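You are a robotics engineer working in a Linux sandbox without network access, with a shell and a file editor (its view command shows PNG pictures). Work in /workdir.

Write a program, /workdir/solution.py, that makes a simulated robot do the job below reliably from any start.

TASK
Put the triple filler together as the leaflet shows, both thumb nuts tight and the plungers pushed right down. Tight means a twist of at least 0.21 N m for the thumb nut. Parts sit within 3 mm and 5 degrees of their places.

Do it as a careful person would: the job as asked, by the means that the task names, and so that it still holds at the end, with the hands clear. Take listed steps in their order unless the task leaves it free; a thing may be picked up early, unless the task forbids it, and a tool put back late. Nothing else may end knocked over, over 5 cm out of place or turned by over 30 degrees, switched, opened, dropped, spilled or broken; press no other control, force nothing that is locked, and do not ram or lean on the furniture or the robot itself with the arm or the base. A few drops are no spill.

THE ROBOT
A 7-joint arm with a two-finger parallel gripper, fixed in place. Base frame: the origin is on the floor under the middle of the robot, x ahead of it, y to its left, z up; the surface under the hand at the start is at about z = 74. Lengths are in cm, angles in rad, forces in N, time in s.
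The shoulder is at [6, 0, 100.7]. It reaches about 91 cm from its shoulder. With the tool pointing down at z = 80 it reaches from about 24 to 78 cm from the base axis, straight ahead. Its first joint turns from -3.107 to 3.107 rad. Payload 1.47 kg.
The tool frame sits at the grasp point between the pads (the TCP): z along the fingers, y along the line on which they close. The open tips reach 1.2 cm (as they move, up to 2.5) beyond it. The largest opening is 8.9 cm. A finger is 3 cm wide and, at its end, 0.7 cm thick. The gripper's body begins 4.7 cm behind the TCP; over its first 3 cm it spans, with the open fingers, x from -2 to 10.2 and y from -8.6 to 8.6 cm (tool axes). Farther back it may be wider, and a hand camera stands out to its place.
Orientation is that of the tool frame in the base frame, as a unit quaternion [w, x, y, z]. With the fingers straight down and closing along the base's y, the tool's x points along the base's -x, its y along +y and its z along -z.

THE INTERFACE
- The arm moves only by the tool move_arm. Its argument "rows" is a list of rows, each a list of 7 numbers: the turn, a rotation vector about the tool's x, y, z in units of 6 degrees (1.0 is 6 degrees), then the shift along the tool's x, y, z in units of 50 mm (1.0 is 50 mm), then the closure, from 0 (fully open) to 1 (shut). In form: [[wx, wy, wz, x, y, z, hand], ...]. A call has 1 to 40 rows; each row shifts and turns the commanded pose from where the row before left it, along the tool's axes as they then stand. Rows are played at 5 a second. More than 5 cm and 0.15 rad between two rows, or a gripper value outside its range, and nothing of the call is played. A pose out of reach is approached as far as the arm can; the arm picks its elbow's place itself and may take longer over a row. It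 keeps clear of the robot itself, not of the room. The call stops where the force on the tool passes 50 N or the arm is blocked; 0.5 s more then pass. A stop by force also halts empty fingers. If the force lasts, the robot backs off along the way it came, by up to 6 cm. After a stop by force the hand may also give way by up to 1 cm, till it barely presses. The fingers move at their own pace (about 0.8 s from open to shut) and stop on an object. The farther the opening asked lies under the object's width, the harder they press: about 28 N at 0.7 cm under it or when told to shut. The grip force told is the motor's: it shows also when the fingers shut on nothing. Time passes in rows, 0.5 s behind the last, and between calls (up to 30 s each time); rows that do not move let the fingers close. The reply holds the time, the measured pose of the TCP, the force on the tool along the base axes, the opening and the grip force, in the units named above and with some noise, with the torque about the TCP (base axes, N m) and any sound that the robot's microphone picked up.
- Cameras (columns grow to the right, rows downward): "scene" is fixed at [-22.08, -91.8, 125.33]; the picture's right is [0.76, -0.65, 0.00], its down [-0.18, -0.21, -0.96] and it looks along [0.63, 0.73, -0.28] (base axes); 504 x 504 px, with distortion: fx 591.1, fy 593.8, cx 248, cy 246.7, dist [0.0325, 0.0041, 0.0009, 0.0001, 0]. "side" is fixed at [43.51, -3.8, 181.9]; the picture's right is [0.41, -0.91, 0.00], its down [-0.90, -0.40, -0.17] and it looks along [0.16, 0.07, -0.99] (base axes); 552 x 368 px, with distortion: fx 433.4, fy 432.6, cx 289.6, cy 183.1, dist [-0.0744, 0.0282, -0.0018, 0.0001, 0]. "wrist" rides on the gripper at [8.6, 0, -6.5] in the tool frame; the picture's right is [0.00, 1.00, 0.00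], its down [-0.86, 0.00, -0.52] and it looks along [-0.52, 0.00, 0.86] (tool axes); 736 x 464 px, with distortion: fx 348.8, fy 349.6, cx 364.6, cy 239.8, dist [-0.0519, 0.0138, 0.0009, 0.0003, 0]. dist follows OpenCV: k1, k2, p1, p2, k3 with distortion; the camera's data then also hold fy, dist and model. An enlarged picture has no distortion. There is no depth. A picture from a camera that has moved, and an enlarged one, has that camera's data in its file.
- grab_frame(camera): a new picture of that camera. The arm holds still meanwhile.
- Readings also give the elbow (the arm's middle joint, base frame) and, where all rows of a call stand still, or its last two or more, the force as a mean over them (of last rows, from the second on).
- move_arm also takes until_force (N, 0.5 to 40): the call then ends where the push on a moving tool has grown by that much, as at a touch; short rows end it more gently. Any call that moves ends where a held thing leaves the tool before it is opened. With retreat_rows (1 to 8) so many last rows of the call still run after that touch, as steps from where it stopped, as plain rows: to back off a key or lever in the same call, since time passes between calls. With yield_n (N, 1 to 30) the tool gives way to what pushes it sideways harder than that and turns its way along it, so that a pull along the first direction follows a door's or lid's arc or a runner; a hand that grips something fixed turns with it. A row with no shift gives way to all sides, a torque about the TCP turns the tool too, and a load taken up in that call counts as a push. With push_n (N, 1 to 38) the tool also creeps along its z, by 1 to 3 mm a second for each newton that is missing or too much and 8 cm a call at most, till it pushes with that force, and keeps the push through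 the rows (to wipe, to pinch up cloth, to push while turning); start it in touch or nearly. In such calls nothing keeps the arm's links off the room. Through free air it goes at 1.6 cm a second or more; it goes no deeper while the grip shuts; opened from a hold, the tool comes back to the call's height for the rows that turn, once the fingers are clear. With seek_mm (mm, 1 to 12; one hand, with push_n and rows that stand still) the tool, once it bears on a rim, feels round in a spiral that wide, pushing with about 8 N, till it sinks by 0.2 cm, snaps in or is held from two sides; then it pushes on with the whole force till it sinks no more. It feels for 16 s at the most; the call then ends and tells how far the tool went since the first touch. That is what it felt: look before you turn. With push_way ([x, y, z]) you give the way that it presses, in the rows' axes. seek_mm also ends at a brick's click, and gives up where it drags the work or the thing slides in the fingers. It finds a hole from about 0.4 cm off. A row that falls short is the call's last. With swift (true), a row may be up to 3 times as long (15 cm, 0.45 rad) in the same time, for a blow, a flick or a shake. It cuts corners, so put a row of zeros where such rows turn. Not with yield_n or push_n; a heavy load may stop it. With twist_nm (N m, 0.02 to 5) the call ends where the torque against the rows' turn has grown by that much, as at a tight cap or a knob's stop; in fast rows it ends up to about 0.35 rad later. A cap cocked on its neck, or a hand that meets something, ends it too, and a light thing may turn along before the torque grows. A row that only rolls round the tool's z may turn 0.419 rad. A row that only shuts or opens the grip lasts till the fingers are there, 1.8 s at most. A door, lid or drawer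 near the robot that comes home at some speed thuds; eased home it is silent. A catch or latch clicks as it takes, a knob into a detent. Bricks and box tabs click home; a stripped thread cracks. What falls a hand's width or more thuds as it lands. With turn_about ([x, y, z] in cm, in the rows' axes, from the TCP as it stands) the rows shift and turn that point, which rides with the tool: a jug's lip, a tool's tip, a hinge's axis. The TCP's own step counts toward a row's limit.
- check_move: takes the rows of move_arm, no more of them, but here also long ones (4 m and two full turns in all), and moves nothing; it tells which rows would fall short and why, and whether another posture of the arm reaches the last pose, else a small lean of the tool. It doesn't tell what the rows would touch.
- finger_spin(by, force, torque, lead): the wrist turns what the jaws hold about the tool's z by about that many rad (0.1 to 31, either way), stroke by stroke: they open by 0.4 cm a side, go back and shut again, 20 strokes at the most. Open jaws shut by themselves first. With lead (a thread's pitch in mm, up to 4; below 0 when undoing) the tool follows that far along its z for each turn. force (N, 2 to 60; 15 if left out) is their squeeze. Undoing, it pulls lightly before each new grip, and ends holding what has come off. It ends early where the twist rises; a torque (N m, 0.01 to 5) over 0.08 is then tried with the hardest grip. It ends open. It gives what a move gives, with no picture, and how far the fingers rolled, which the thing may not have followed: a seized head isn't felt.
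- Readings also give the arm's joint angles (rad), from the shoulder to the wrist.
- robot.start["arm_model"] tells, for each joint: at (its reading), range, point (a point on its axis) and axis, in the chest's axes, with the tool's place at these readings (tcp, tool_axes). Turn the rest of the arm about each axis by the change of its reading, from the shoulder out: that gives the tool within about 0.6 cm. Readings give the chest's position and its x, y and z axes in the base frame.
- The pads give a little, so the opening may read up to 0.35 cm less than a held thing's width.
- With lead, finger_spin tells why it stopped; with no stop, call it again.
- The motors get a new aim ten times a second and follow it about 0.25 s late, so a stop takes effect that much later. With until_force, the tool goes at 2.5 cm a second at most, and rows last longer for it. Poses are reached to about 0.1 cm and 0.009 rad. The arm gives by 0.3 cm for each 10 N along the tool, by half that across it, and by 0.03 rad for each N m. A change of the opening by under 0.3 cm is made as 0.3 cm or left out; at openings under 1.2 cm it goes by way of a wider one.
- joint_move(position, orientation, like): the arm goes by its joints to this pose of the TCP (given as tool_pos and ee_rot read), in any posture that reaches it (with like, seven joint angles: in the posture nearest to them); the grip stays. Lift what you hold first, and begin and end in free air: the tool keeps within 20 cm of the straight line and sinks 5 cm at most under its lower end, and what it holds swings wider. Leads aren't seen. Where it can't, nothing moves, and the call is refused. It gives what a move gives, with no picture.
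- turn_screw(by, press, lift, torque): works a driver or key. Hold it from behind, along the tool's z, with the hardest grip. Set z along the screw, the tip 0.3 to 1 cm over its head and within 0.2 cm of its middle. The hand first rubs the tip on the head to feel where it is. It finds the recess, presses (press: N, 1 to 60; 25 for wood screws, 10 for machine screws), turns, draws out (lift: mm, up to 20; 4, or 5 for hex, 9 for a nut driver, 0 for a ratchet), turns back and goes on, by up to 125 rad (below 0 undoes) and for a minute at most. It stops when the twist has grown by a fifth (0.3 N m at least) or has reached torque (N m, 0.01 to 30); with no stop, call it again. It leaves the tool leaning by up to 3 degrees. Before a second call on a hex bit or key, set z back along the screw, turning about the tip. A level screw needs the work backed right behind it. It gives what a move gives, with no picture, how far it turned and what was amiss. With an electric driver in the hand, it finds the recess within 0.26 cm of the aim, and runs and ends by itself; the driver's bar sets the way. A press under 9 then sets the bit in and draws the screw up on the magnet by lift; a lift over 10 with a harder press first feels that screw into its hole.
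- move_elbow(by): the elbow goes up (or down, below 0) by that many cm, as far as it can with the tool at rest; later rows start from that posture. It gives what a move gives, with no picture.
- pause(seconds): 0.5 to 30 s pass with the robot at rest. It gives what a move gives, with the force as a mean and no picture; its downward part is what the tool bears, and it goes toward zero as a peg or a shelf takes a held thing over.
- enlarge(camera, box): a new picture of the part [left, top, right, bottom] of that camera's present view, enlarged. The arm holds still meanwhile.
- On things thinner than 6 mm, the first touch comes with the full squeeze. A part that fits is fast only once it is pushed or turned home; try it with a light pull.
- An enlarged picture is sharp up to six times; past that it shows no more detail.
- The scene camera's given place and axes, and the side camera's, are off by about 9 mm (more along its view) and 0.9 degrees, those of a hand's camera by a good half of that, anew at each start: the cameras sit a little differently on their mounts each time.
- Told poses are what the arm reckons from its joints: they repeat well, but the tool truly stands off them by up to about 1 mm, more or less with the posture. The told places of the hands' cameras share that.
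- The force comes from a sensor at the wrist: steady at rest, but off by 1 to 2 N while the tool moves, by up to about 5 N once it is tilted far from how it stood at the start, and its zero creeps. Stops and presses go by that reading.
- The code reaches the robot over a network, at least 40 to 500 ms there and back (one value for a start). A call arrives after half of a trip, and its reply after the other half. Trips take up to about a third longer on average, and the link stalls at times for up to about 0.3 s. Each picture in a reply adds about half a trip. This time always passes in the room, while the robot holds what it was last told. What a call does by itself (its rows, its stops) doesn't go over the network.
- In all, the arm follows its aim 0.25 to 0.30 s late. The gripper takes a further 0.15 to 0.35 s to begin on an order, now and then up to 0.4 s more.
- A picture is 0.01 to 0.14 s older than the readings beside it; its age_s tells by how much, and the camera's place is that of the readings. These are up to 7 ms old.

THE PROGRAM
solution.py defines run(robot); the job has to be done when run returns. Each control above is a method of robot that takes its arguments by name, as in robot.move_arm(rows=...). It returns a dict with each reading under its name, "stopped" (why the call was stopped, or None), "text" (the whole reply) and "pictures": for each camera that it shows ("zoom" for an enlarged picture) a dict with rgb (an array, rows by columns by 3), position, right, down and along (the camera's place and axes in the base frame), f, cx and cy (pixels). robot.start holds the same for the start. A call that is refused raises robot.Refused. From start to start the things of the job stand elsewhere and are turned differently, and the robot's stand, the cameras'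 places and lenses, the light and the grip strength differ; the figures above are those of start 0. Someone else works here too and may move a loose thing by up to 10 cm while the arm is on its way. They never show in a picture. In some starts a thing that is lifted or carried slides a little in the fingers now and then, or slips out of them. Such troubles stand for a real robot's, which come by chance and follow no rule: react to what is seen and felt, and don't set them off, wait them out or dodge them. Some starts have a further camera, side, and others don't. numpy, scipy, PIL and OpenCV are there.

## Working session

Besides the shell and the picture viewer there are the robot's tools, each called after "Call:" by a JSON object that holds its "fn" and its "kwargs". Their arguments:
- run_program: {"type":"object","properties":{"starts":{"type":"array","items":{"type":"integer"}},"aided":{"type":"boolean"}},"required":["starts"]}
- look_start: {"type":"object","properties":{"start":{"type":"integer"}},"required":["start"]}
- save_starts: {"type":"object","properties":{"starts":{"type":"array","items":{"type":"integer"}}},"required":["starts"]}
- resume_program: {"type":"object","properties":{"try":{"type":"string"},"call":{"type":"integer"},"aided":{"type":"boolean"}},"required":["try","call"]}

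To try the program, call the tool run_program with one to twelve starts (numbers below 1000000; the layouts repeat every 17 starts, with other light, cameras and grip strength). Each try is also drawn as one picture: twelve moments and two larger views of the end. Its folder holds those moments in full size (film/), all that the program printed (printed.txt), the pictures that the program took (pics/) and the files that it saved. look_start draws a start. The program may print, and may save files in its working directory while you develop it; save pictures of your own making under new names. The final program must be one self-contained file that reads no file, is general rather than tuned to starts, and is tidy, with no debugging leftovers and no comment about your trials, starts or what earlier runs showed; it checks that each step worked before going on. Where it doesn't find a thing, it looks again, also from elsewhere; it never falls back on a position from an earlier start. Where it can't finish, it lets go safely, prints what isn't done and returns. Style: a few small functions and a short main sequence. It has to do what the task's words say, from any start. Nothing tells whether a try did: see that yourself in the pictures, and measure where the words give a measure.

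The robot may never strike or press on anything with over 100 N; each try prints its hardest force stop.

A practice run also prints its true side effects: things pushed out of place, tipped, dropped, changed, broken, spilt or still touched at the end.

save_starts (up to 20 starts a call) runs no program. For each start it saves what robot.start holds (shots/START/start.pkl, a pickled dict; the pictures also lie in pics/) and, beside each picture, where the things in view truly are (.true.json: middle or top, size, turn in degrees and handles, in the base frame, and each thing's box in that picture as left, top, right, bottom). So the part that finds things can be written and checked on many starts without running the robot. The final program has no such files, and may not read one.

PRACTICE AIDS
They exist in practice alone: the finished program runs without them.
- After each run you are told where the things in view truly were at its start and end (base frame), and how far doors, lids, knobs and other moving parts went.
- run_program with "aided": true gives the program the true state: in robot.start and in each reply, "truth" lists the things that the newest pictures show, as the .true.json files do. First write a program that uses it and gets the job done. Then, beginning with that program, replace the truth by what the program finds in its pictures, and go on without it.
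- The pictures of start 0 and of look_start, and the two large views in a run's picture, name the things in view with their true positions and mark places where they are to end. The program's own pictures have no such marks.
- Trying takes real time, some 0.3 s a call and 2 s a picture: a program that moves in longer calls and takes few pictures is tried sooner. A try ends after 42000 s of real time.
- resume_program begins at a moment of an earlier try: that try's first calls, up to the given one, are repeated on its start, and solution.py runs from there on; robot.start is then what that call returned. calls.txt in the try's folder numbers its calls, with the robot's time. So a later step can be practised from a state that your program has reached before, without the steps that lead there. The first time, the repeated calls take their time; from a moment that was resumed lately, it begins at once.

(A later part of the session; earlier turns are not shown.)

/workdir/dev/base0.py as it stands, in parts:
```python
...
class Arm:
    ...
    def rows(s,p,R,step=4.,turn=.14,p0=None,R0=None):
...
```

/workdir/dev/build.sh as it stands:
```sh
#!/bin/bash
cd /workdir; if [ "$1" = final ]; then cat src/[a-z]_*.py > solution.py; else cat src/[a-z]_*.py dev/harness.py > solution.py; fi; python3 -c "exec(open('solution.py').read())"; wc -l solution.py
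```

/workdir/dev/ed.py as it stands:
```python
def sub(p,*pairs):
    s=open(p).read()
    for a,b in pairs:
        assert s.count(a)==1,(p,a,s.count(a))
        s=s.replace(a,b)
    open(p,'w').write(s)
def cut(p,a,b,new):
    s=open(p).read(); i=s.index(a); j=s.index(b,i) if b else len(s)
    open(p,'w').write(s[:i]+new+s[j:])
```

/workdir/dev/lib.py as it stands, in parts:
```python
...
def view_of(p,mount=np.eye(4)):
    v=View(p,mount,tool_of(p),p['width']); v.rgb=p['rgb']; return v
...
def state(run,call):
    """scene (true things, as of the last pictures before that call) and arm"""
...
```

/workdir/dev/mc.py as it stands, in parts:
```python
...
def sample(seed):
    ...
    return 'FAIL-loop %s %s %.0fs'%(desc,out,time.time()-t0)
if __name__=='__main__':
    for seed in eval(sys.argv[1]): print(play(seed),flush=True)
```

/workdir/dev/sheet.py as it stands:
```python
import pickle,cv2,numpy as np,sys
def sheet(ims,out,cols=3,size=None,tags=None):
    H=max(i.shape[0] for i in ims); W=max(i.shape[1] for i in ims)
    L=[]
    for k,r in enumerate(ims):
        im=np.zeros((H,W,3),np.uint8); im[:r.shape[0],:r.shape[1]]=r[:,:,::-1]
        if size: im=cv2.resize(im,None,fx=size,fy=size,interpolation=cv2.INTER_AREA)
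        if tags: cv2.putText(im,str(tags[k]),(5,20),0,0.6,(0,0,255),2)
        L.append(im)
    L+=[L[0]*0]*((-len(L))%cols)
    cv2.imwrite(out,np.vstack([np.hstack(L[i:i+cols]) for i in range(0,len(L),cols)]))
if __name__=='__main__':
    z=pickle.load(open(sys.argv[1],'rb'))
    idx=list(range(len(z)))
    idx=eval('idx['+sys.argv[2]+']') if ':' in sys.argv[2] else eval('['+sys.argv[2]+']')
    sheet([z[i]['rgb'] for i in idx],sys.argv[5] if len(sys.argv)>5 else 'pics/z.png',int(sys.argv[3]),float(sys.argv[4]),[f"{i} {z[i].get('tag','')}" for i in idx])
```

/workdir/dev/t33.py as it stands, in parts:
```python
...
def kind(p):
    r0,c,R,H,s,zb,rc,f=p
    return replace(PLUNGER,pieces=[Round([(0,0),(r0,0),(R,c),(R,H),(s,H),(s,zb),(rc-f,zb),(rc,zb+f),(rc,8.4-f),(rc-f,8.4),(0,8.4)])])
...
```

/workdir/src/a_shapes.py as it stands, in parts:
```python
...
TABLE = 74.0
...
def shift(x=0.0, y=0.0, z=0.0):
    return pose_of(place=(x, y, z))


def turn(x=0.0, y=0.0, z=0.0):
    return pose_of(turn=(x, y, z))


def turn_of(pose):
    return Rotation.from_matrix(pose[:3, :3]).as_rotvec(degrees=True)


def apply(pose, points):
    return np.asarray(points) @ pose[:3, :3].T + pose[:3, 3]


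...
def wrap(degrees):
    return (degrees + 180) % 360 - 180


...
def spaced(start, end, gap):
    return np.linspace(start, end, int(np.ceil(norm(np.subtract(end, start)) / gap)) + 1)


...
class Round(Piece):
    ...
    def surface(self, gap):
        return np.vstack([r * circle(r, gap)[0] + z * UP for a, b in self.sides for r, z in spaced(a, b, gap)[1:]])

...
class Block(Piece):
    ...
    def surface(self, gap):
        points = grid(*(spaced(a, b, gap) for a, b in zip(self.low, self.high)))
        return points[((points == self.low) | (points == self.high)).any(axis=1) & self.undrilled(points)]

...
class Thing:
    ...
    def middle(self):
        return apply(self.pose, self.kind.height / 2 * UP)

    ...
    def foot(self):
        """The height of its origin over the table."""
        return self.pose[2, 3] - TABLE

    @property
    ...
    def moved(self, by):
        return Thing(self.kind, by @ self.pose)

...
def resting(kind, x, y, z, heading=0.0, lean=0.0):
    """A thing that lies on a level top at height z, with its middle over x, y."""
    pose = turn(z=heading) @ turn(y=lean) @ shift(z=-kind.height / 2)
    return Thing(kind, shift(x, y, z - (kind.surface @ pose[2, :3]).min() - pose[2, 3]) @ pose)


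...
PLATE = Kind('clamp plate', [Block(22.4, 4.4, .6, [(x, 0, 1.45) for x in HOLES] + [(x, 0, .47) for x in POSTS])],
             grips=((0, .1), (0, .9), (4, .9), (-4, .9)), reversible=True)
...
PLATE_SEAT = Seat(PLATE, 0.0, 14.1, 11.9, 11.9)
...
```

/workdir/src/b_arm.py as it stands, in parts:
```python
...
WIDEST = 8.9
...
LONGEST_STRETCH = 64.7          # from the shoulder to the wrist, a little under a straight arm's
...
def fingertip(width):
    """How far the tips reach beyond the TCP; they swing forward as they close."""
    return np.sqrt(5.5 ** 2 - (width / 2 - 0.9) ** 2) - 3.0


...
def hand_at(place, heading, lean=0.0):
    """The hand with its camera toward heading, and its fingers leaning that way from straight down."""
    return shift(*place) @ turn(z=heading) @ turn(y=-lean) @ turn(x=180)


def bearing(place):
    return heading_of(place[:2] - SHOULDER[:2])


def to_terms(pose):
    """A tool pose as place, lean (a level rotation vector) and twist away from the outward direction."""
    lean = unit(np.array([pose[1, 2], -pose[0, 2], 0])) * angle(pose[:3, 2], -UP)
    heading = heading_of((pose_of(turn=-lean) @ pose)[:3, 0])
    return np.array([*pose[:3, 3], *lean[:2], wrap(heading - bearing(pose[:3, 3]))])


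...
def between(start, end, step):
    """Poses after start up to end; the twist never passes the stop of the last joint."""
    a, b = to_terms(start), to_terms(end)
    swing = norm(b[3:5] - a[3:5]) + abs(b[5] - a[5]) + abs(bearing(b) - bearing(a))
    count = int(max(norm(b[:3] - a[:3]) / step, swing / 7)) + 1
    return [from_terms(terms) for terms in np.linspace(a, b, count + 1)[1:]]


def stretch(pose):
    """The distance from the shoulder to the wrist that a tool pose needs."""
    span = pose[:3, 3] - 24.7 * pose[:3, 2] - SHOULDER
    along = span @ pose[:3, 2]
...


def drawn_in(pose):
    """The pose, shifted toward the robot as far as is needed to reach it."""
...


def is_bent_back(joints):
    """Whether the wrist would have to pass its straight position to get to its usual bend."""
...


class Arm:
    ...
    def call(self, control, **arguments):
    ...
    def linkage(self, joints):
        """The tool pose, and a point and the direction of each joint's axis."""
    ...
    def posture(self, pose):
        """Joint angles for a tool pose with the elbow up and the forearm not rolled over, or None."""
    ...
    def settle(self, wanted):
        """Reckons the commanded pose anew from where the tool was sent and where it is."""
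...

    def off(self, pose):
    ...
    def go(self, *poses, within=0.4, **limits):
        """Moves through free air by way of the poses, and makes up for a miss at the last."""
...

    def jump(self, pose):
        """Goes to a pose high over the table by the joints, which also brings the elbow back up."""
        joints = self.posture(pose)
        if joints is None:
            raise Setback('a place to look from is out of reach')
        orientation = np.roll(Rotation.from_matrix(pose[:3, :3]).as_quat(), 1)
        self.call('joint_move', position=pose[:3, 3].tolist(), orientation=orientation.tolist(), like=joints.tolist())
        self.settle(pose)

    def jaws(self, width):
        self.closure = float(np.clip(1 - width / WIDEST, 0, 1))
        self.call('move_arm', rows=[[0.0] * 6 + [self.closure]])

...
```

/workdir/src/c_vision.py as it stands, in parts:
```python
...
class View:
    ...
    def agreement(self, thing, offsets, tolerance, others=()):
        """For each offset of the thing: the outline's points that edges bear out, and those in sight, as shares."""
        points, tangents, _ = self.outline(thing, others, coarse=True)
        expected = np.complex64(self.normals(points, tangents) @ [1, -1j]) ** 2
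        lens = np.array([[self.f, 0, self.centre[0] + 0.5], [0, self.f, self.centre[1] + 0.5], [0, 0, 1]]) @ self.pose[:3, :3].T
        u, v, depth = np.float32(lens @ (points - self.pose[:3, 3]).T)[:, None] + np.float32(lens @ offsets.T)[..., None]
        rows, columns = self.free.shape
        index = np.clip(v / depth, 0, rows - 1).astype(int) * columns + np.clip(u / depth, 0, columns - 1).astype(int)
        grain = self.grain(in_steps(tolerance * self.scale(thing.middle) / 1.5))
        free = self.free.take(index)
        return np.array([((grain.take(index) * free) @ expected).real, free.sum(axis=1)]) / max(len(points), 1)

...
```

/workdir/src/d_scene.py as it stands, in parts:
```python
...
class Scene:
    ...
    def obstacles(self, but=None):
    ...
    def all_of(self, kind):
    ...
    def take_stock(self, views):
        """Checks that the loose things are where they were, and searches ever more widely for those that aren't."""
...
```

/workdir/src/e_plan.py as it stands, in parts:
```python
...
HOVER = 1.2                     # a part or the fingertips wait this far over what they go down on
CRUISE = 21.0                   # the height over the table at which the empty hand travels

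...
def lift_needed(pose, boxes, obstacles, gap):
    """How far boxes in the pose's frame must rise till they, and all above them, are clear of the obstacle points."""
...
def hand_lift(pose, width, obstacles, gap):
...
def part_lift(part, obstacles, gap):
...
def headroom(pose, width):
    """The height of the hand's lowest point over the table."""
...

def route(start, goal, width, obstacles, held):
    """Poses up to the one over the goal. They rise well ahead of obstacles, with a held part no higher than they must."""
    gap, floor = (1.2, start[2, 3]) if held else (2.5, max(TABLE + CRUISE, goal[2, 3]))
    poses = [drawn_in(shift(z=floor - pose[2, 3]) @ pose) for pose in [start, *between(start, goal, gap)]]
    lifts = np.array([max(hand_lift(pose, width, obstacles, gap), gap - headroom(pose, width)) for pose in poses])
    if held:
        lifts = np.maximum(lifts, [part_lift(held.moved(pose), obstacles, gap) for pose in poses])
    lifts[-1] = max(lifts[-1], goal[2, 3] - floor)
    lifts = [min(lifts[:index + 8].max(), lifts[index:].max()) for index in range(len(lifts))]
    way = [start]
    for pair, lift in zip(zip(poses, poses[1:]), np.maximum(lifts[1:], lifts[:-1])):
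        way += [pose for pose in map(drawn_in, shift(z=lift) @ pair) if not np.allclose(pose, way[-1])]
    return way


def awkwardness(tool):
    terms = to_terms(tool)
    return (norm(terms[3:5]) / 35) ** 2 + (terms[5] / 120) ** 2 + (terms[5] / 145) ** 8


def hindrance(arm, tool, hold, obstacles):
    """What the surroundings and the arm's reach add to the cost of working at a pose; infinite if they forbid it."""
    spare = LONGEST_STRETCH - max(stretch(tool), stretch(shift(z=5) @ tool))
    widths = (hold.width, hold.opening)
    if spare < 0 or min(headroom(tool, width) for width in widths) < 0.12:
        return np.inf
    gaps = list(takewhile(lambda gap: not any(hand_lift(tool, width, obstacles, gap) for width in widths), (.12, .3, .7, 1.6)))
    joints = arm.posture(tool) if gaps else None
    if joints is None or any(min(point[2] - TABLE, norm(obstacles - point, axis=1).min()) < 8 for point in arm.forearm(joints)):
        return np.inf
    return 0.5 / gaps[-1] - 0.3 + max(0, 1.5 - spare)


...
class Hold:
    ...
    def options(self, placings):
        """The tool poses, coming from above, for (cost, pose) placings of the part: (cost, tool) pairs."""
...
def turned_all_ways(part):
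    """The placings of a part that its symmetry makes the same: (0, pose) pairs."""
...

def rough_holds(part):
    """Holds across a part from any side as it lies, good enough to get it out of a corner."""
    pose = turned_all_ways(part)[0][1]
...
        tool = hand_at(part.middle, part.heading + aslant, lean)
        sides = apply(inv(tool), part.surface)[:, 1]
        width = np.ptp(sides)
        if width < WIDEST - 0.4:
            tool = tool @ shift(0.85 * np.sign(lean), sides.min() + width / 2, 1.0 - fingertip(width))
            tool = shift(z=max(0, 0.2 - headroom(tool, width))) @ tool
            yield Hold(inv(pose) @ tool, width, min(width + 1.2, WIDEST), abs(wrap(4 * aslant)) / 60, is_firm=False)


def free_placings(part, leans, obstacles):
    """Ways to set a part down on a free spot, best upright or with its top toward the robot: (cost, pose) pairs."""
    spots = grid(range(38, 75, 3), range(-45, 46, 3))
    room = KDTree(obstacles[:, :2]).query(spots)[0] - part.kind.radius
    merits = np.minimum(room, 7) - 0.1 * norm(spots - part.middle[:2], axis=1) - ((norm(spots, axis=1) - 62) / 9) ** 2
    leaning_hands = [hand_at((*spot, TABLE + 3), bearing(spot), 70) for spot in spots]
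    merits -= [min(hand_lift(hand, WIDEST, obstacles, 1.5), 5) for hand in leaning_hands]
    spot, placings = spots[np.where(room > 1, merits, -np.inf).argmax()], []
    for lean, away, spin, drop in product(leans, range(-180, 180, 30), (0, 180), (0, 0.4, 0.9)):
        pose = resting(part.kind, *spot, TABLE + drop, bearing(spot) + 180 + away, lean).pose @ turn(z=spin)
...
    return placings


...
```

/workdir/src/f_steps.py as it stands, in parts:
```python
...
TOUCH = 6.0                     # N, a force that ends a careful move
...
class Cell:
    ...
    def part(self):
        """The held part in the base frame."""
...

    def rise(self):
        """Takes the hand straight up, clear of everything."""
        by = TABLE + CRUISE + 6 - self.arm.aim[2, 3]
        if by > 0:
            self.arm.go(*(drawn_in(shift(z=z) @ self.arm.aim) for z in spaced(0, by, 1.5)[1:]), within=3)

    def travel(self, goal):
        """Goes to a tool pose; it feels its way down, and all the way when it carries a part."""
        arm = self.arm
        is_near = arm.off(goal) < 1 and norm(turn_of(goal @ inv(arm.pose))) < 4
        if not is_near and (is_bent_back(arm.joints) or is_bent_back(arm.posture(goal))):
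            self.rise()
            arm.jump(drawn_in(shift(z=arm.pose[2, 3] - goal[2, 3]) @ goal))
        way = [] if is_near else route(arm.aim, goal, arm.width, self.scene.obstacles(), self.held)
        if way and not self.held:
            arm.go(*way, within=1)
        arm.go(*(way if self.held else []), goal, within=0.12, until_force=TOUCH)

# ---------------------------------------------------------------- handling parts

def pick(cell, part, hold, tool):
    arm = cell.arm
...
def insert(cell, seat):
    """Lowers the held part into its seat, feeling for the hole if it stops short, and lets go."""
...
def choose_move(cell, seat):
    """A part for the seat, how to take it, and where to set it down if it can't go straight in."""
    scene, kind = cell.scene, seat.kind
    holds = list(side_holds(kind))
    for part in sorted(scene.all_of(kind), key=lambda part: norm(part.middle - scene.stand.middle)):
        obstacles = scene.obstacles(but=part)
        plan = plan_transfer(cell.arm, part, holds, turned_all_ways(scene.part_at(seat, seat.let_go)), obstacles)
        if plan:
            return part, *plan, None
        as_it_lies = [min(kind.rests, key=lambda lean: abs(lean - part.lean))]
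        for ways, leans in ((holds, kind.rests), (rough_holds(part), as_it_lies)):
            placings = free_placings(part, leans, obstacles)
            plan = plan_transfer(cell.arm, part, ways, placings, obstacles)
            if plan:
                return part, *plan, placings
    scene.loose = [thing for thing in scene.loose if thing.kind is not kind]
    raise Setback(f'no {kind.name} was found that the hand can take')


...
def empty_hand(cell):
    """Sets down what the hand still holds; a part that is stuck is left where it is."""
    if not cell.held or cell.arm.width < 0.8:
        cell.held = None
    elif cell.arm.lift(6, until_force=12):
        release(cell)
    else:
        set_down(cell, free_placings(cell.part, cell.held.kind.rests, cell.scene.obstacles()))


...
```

View /workdir/runs/026_start34/film.png

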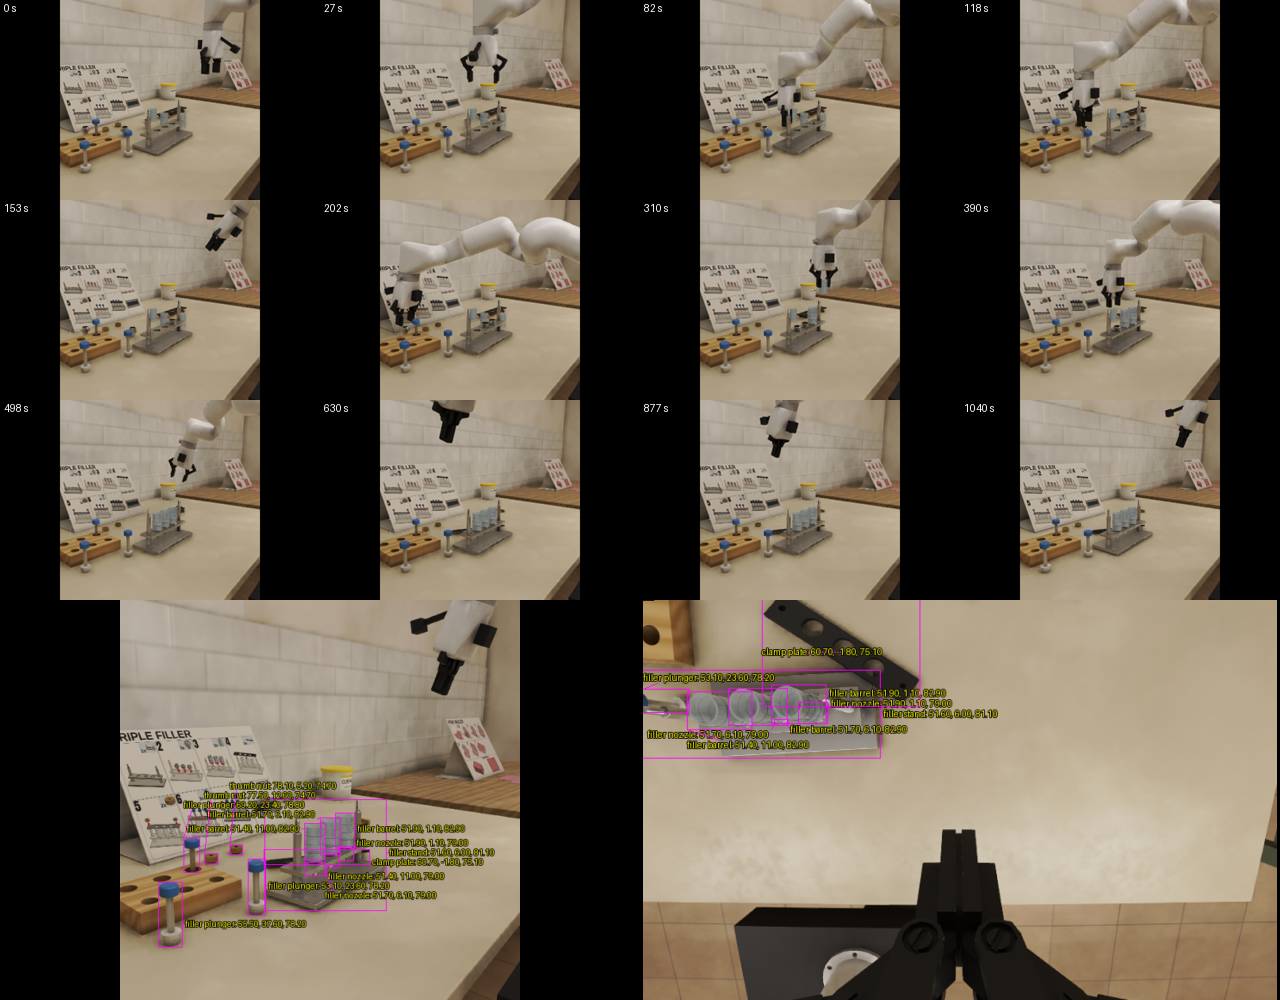

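```bash
cd /workdir && export OMP_NUM_THREADS=1 OPENBLAS_NUM_THREADS=1 && python3 - <<'E'
import sys; sys.path.insert(0,'dev')
from ed import *
sub('src/a_shapes.py',
('''        """The height of its origin over the table."""
        return self.pose[2, 3] - TABLE
''','''        """The height over the table of the lower end of its axis."""
        return self.pose[2, 3] + min(0, self.kind.height * self.pose[2, 2]) - TABLE
'''))
sub('src/c_vision.py',
("        rows, columns = self.free.shape\n","        (rows, columns), depth = self.free.shape, np.maximum(depth, 0.5)\n"))
cut('src/b_arm.py','    def jump(self','    def jaws(','''    def turn_joints(self, joints):
        pose = self.linkage(joints)[0]
        orientation = np.roll(Rotation.from_matrix(pose[:3, :3]).as_quat(), 1)
        self.call('joint_move', position=pose[:3, 3].tolist(), orientation=orientation.tolist(), like=joints.tolist())
        self.settle(pose)

    def jump(self, pose):
        """Goes to a pose high over the table: by the joints, in stages if the arm rolls far, or else by rows."""
        goal, floor = self.posture(pose), min(pose[2, 3], self.pose[2, 3])
        if goal is not None:
            with suppress(Setback):
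                for joints in np.linspace(self.joints, goal, int(abs(goal - self.joints)[[2, 4]].max() / 0.8) + 2)[1:]:
                    joints[3] -= max(0, floor - self.linkage(joints)[0][2, 3]) / 40
                    self.turn_joints(joints)
                return
        self.go(pose, within=3)

''')
cut('src/e_plan.py','def route(','def awkwardness','''def way_up(pose):
    """Poses from this one straight up to where the hand is clear of everything."""
    return [pose, *(drawn_in(shift(z=z) @ pose) for z in spaced(0, max(0, TABLE + CRUISE - pose[2, 3]), 1.5)[1:])]


def route(start, goal, width, obstacles, held):
    """Poses that carry a part to over the goal. They rise well ahead of obstacles, and no higher than they must."""
    gap, floor = 1.2, start[2, 3]
    poses = [drawn_in(shift(z=floor - pose[2, 3]) @ pose) for pose in [start, *between(start, goal, gap)]]
    lifts = [max(hand_lift(pose, width, obstacles, gap), gap - headroom(pose, width), part_lift(held.moved(pose), obstacles, gap))
             for pose in poses]
    lifts[-1] = max(lifts[-1], goal[2, 3] - floor)
    lifts = [min(max(lifts[:index + 8]), max(lifts[index:])) for index in range(len(lifts))]
    way = [start]
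    for pair, lift in zip(zip(poses, poses[1:]), np.maximum(lifts[1:], lifts[:-1])):
        way += [pose for pose in map(drawn_in, shift(z=lift) @ pair) if not np.allclose(pose, way[-1])]
    return way


''')
sub('src/e_plan.py',
("CRUISE = 21.0 ","CRUISE = 27.0 "),
("    return 0.5 / gaps[-1] - 0.3 + max(0, 1.5 - spare)\n","    return 0.5 / gaps[-1] - 0.3 + max(0, 1.5 - spare) + 3 * is_bent_back(joints)\n"),
('''    for aslant, lean in product(range(0, 360, 15), (-30, -15, 0, 15, 30, 45, 60)):
        tool = hand_at(part.middle, part.heading + aslant, lean)
''','''    half_length = part.kind.radius * pose[:3, 2 if part.kind.is_round else 0]
    for along, aslant, lean in product((0, -.35, .35, -.7, .7), range(0, 360, 15), range(-30, 61, 15)):
        tool = hand_at(part.middle + along * half_length, part.heading + aslant, lean)
'''),
('''            yield Hold(inv(pose) @ tool, width, min(width + 1.2, WIDEST), abs(wrap(4 * aslant)) / 60, is_firm=False)
''','''            cost = abs(wrap(4 * aslant)) / 60 + 5 * abs(along)
            yield Hold(inv(pose) @ tool, width, min(width + 1.2, WIDEST), cost, is_firm=False)
'''),
("        if width < WIDEST - 0.4:\n","        if width < WIDEST - 0.4 and (along == 0 or aslant % 180 == 0):\n"))
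cut('src/f_steps.py','    def rise(self','\n\n# ---------------------------------------------------------------- handling','''    def rise(self):
        self.arm.go(*way_up(self.arm.aim), within=3)

    def travel(self, goal):
        """Goes to a tool pose; it feels its way down, and all the way when it carries a part low."""
        arm = self.arm
        if arm.off(goal) < 1 and norm(turn_of(goal @ inv(arm.pose))) < 4:
            way = []
        elif self.held and not is_bent_back(arm.joints) and not is_bent_back(arm.posture(goal)):
            way = route(arm.aim, goal, arm.width, self.scene.obstacles(), self.held)
        else:
            top, *way = reversed(way_up(goal))
            self.rise()
            arm.jump(top)
        arm.go(*way, goal, within=0.12, until_force=TOUCH)
''')
E
cd dev; cat > t41.py <<'E'
from lib import *
sc,arm,zs=state('026_start34',400)
z=zs[-12:]; vs=[view_of(p,p['mount']) for p in zs[-14:]]
sc.loose=[t for t in sc.loose if t.kind is not PLATE]; sc.take_stock(vs)
print([(t.kind.name,t.middle.round(),round(t.lean)) for t in sc.loose])
cell=types.SimpleNamespace(scene=sc,arm=arm); t0=time.time()
p,hold,tool,stop=choose_move(cell,PLATE_SEAT); print(to_terms(tool),hold.cost,hold.is_firm,hold.pose[:3,3],time.time()-t0)
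E
python3 t41.py
```

```text
[('leaflet', array([92.,  1., 87.]), 30), ('plunger', array([69., 23., 79.]), 0), ('thumb nut', array([77., 13., 75.]), 0), ('plate rest', array([ 71., -27.,  75.]), 0), ('thumb nut', array([78.,  5., 75.]), 0), ('plunger', array([55., 38., 78.]), 0), ('plunger', array([53., 24., 78.]), 0), ('rack', array([66., 30., 76.]), 0), ('clamp plate', array([61., -2., 75.]), 22)]Traceback (most recent call last):
  File "/workdir/dev/t41.py", line 7, in <module>
    p,hold,tool,stop=choose_move(cell,PLATE_SEAT); print(to_terms(tool),hold.cost,hold.is_firm,hold.pose[:3,3],time.time()-t0)
                     ~~~~~~~~~~~^^^^^^^^^^^^^^^^^
  File "<string>", line 1381, in choose_move
lib.Setback: no clamp plate was found that the hand can take
```

```bash
cd /workdir && export OMP_NUM_THREADS=1 OPENBLAS_NUM_THREADS=1 && python3 - <<'E'
import sys; sys.path.insert(0,'dev')
from ed import *
sub('src/e_plan.py',
('def free_placings(part, leans, obstacles):','def free_placings(part, obstacles, as_it_lies=False):'),
('''    for lean, away, spin, drop in product(leans, range(-180, 180, 30), (0, 180), (0, 0.4, 0.9)):
        pose = resting(part.kind, *spot, TABLE + drop, bearing(spot) + 180 + away, lean).pose @ turn(z=spin)
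        placings.append((lean / 5 + 3 * drop + (lean % 180 > 0) * abs(away) / 60, pose))
''','''    attitudes = [turn(y=lean) @ turn(z=spin) for lean in part.kind.rests for spin in (0, 180)]
    if as_it_lies:
        attitudes = [turn(z=-part.heading) @ turned_all_ways(part)[0][1]]
    for attitude, away, drop in product(attitudes, range(-180, 180, 30), (0, 0.4, 0.9)):
        laid = Thing(part.kind, turn(z=bearing(spot) + 180 + away) @ attitude)
        pose = shift(*spot - laid.middle[:2], TABLE + drop - laid.surface[:, 2].min()) @ laid.pose
        placings.append((laid.lean / 5 + 3 * drop + (45 < laid.lean < 135) * abs(away) / 60, pose))
'''))
sub('src/f_steps.py',
('''        as_it_lies = [min(kind.rests, key=lambda lean: abs(lean - part.lean))]
        for ways, leans in ((holds, kind.rests), (rough_holds(part), as_it_lies)):
            placings = free_placings(part, leans, obstacles)
''','''        for ways, as_it_lies in ((holds, False), (rough_holds(part), True)):
            placings = free_placings(part, obstacles, as_it_lies)
'''),
("free_placings(cell.part, cell.held.kind.rests, cell.scene.obstacles())","free_placings(cell.part, cell.scene.obstacles(), not cell.hold.is_firm)"))
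E
cd dev; python3 t41.py | tail -1; (timeout 550 python3 mc.py '[259,225,226,191]' > /tmp/a.txt &) ; timeout 550 python3 mc.py '[242,184,152,295,212,96]'; cat /tmp/a.txt
```

```text
[62.83  1.58 76.56 -0.   -0.   55.96] 1.75 False [4.   0.59 1.74] 8.163867235183716
FAIL-noplan 242 L12 nozzle x0 at [67.3 -8.1 76.5] on stand [3.1 3.8] l62 h-40 [] 12s
FAIL-noplan 184 L6 nozzle x-5 at [58.6  8.6 76.5] on stand [-9.  -4.8] l62 h173 [] 11s
ok 152 L11 nozzle x5 at [72.3 23.4 76. ] on stand [-23.4   8.8] l180 h14 ['R[47. 42.] l180', '[47. 42.] l117', '[47. 42.] l62'] 10s
ok 295 L3 nozzle x0 at [82.8 15.8 76. ] on stand [-13.7  19.2] l180 h-153 ['R[50. 21.] l180', '[50. 21.] l117', '[50. 21.] l62'] 9s
FAIL-noplan 212 L0 clamp plate x0 at [ 78.8 -23.8  74.3] on stand [31.1 25.6] l0 h173 [] 1s
ok 96 L14 thumb nut x9.85 at [ 48.4 -25.2  74.8] on stand [15.6 11.7] l180 h32 ['[ 53. -30.] l90'] 8s
FAIL-noplan 259 L3 thumb nut x-9.85 at [70.1  8.5 74.8] on stand [-6.   6.8] l180 h36 [] 16s
FAIL-noplan 225 L14 thumb nut x-9.85 at [58.7 -9.6 76. ] on stand [-1.8  4.8] l180 h111 [] 16s
```

```bash
cd /workdir && export OMP_NUM_THREADS=1 OPENBLAS_NUM_THREADS=1 && python3 - <<'E'
import sys; sys.path.insert(0,'dev')
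from ed import *
cut('src/e_plan.py','def rough_holds(','def free_placings','''def rough_holds(part):
    """Holds across a part from any side as it lies, good enough to get it out of a corner."""
    pose, surface = turned_all_ways(part)[0][1], part.surface
    stations = [along for along in (0, -3.5, 3.5, -8, 8) if abs(along) < part.kind.radius - 0.5]
    for along, aslant, lean, across in product(stations, range(0, 360, 15), range(-30, 61, 15), (0, -0.9, 0.9)):
        spot = part.middle + along * pose[:3, 2 if part.kind.is_round else 0]
        tool = hand_at(spot, part.heading + aslant, lean) @ shift(across)
        local = apply(inv(tool), surface)
        sides = local[abs(local[:, 0]) < 1.7, 1]
        width = np.ptp(sides)
        if width < WIDEST - 0.4:
            tool = tool @ shift(0, sides.min() + width / 2, 1.0 - fingertip(width))
            raised = max(0, surface[:, 2].min() - TABLE + 0.2 - headroom(tool, width))
            if raised < 1.3:
                cost = abs(wrap(4 * aslant)) / 60 + abs(along) / 2 + abs(across) + raised
                yield Hold(inv(pose) @ shift(z=raised) @ tool, width, min(width + 1.2, WIDEST), cost, is_firm=False)


''')
E
cd dev; python3 t41.py | tail -1; (timeout 550 python3 mc.py '[259,225,226,191]' > /tmp/a.txt &) ; timeout 550 python3 mc.py '[242,184,152,295,212,96]'; sleep 20; cat /tmp/a.txt
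```

```text
[('leaflet', array([92.,  1., 87.]), 30), ('plunger', array([69., 23., 79.]), 0), ('thumb nut', array([77., 13., 75.]), 0), ('plate rest', array([ 71., -27.,  75.]), 0), ('thumb nut', array([78.,  5., 75.]), 0), ('plunger', array([55., 38., 78.]), 0), ('plunger', array([53., 24., 78.]), 0), ('rack', array([66., 30., 76.]), 0), ('clamp plate', array([61., -2., 75.]), 22)]
ok 242 L12 nozzle x0 at [67.3 -8.1 76.5] on stand [3.1 3.8] l62 h-40 ['R[ 50. -21.] l62'] 15s
ok 184 L6 nozzle x-5 at [58.6  8.6 76.5] on stand [-9.  -4.8] l62 h173 ['R[53. 27.] l62'] 18s
FAIL-noplan 152 L11 nozzle x5 at [72.3 23.4 76. ] on stand [-23.4   8.8] l180 h14 [] 15s
ok 295 L3 nozzle x0 at [82.8 15.8 76. ] on stand [-13.7  19.2] l180 h-153 ['R[50. 21.] l180', '[50. 21.] l117', '[50. 21.] l62'] 12s
ok 212 L0 clamp plate x0 at [ 78.8 -23.8  74.3] on stand [31.1 25.6] l0 h173 ['R[ 50. -30.] l0'] 2s
ok 96 L14 thumb nut x9.85 at [ 48.4 -25.2  74.8] on stand [15.6 11.7] l180 h32 ['[ 53. -30.] l90'] 8s
FAIL-noplan 259 L3 thumb nut x-9.85 at [70.1  8.5 74.8] on stand [-6.   6.8] l180 h36 [] 22s
ok 225 L14 thumb nut x-9.85 at [58.7 -9.6 76. ] on stand [-1.8  4.8] l180 h111 ['R[ 56. -30.] l180', '[ 56. -30.] l90', '[ 56. -30.] l90'] 37s
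ok 226 L15 thumb nut x9.85 at [ 44.1 -15.5  76.6] on stand [9.7 4.1] l90 h-141 ['R[ 53. -30.] l90'] 27sTraceback (most recent call last):
  File "/workdir/dev/t41.py", line 7, in <module>
    p,hold,tool,stop=choose_move(cell,PLATE_SEAT); print(to_terms(tool),hold.cost,hold.is_firm,hold.pose[:3,3],time.time()-t0)
                     ~~~~~~~~~~~^^^^^^^^^^^^^^^^^
  File "<string>", line 1387, in choose_move
lib.Setback: no clamp plate was found that the hand can take
```

```bash
cd /workdir/dev && export OMP_NUM_THREADS=1 OPENBLAS_NUM_THREADS=1 && cat > t42.py <<'E'
from lib import *
import mc,collections
def why(arm,tool,hold,obstacles):
    spare = LONGEST_STRETCH - max(stretch(tool), stretch(shift(z=5) @ tool)); widths=(hold.width,hold.opening)
    if spare<0: return 'reach'
    if min(headroom(tool,w) for w in widths)<.12: return 'table'
    if any(hand_lift(tool,w,obstacles,.12) for w in widths):
        return 'hit%s'%[i for i in range(9) if any(lift_needed(tool,[b[i],np.sort(b[i]*(1,-1,1),axis=0)],obstacles,.12) for b in map(hand_boxes,widths))][:1]
    j=arm.posture(tool)
    if j is None: return 'posture'
    return 'forearm' if hindrance(arm,tool,hold,obstacles)==np.inf else 'ok'
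def report(sc,arm,part):
    ob=sc.obstacles(but=part); pose=turned_all_ways(part)[0][1]; pl=free_placings(part,ob,True); print('spot',pl[0][1][:3,3],part.surface[:,2].min())
    C=collections.Counter(); D=collections.Counter()
    for h in rough_holds(part):
        w=why(arm,pose@h.pose,h,ob); C[w]+=1
        if w=='ok': D.update(why(arm,t,h,ob) for _,t in h.options(pl))
    print(C,D)
if __name__=='__main__':
  sc,arm,zs=state('026_start34',400)
  vs=[view_of(p,p['mount']) for p in zs[-14:]]
  sc.loose=[t for t in sc.loose if t.kind is not PLATE]; sc.take_stock(vs); report(sc,arm,sc.all_of(PLATE)[0])
  for s in (152,259,191):
    _,sc,arm,seat,t=mc.sample(s); report(sc,arm,t)
E
python3 t42.py
```

```text
spot [ 50.06 -26.9   74.85] 73.86650978717991
Counter({'table': 980, 'reach': 32}) Counter()
spot [47.  42.  78.1] 74.0
Counter({'hit[0]': 251, 'reach': 207, 'hit[4]': 42, 'hit[2]': 4}) Counter()
spot [50.  21.  75.5] 74.0
Counter({'hit[0]': 302, 'reach': 69, 'hit[4]': 4, 'hit[3]': 4, 'hit[6]': 2, 'hit[7]': 2, 'hit[2]': 1}) Counter()
spot [49.46 27.74 75.35] 75.2
Counter({'hit[0]': 1038, 'reach': 38, 'hit[1]': 18, 'hit[2]': 12, 'ok': 8, 'hit[4]': 8, 'hit[3]': 8, 'hit[8]': 6, 'hit[7]': 4, 'hit[6]': 3, 'posture': 1}) Counter({'ok': 233, 'hit[5]': 25, 'hit[7]': 15, 'reach': 9, 'posture': 6})
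```

```bash
cd /workdir && export OMP_NUM_THREADS=1 OPENBLAS_NUM_THREADS=1 && python3 - <<'E'
import sys; sys.path.insert(0,'dev')
from ed import *
sub('src/e_plan.py',
("            raised = max(0, surface[:, 2].min() - TABLE + 0.2 - headroom(tool, width))\n            if raised < 1.3:\n",
 "            raised = max(0, floor + 0.2 - headroom(tool, width))\n            if raised < 0.9 + abs(lean) / 50:\n"),
("    stations = [along","    floor = max(0, surface[:, 2].min() - TABLE)\n    stations = [along"))
E
cd dev; python3 t42.py; cd ..; dev/build.sh;  echo "DROPS=0.3" >> solution.py
```

```text
spot [ 50.06 -26.9   74.85] 73.86650978717991
Counter({'hit[0]': 539, 'ok': 324, 'hit[3]': 119, 'reach': 46, 'hit[5]': 38, 'hit[8]': 16, 'hit[2]': 10, 'hit[7]': 6, 'hit[4]': 6, 'posture': 4}) Counter({'ok': 10226, 'posture': 744, 'reach': 552, 'hit[5]': 97, 'hit[8]': 36, 'hit[7]': 9})
spot [47.  42.  78.1] 74.0
Counter({'hit[0]': 251, 'reach': 207, 'hit[4]': 42, 'hit[2]': 4}) Counter()
spot [50.  21.  75.5] 74.0
Counter({'hit[0]': 315, 'reach': 80, 'hit[4]': 4, 'hit[3]': 4, 'hit[6]': 2, 'hit[7]': 2, 'hit[2]': 1}) Counter()
spot [49.46 27.74 75.35] 75.2
Counter({'hit[0]': 1133, 'reach': 62, 'hit[1]': 19, 'hit[2]': 12, 'ok': 8, 'hit[4]': 8, 'hit[3]': 8, 'hit[8]': 6, 'hit[7]': 4, 'hit[6]': 3, 'posture': 1}) Counter({'ok': 233, 'hit[5]': 25, 'hit[7]': 15, 'reach': 9, 'posture': 6})
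1629 solution.py
```

```bash
cd /workdir && sed -n '785,796p' runs/026_start43/log.txt | cut -c1-330
```

```text
614 move_arm {'rows': 3} t1337.1 p[59.18, -24.48, 94.04] F[0.1, 0.1, 0.1] T[-0.05, -0.01, 0.0] w4.12 g0.2 stops so far: 2, the hardest at 62 N
615 move_arm {'rows': 9, 'until_force': 6.0} t1339.6 p[59.22, -24.41, 90.48] F[0.0, -0.1, -0.4] T[0.0, -0.01, 0.0] w4.12 g0.0 stops so far: 2, the hardest at 62 N
616 move_arm {'rows': 1} t1340.9 p[59.13, -24.48, 90.52] F[-2.4, -1.2, 0.0] T[-0.07, 0.03, -0.01] w2.77 g22.8 mean force: [-1.14, -0.48, -0.06] | stops so far: 2, the hardest at 62 N
617 pause {'seconds': 0.5} t1342.1 p[59.13, -24.48, 90.52] F[-2.5, -1.3, -0.2] T[-0.06, 0.03, -0.01] w2.77 g22.9 mean force: [-2.44, -1.16, 0.02] | stops so far: 2, the hardest at 62 N
618 enlarge {'camera': 'wrist', 'box': [286.85, 238.37, 478.62, 408.95]} pic228
# >>> insert  seat(mb nut -9.85)
619 move_arm {'rows': 8, 'until_force': 6.0} t1343.8 p[59.14, -24.44, 90.55] F[-0.8, -1.1, -0.1] T[-0.01, -0.04, 0.0] w2.77 g23.0 stops so far: 2, the hardest at 62 N | stopped in row 2: the force on the tool changed by as much as was asked; the commanded pose now lies on the row's line, as far along as the tool got
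# !!! insert the hand touched something on its way 
620 move_arm {'rows': 11, 'until_force': 12} t1347.0 p[59.19, -24.45, 96.58] F[-0.2, 0.0, -0.8] T[-0.03, -0.04, 0.01] w2.77 g22.9 stops so far: 2, the hardest at 62 N
# >>> set_down  
621 move_arm {'rows': 28, 'until_force': 6.0} t1361.7 p[49.88, -35.82, 78.06] F[0.1, -0.1, -0.8] T[-0.02, 0.0, 0.0] w2.77 g23.2 stops so far: 2, the hardest at 62 N
622 move_arm {'rows': 6, 'until_force': 3} t1363.2 p[49.85, -35.81, 77.29] F[-0.7, 0.3, 0.0] T[-0.02, -0.06, 0.01] w2.77 g23.0 stops so far: 2, the hardest at 62 N | stopped in row 4: the force on the tool changed by as much as was asked; the commanded pose now lies on the row's line, as far along as the tool got
```

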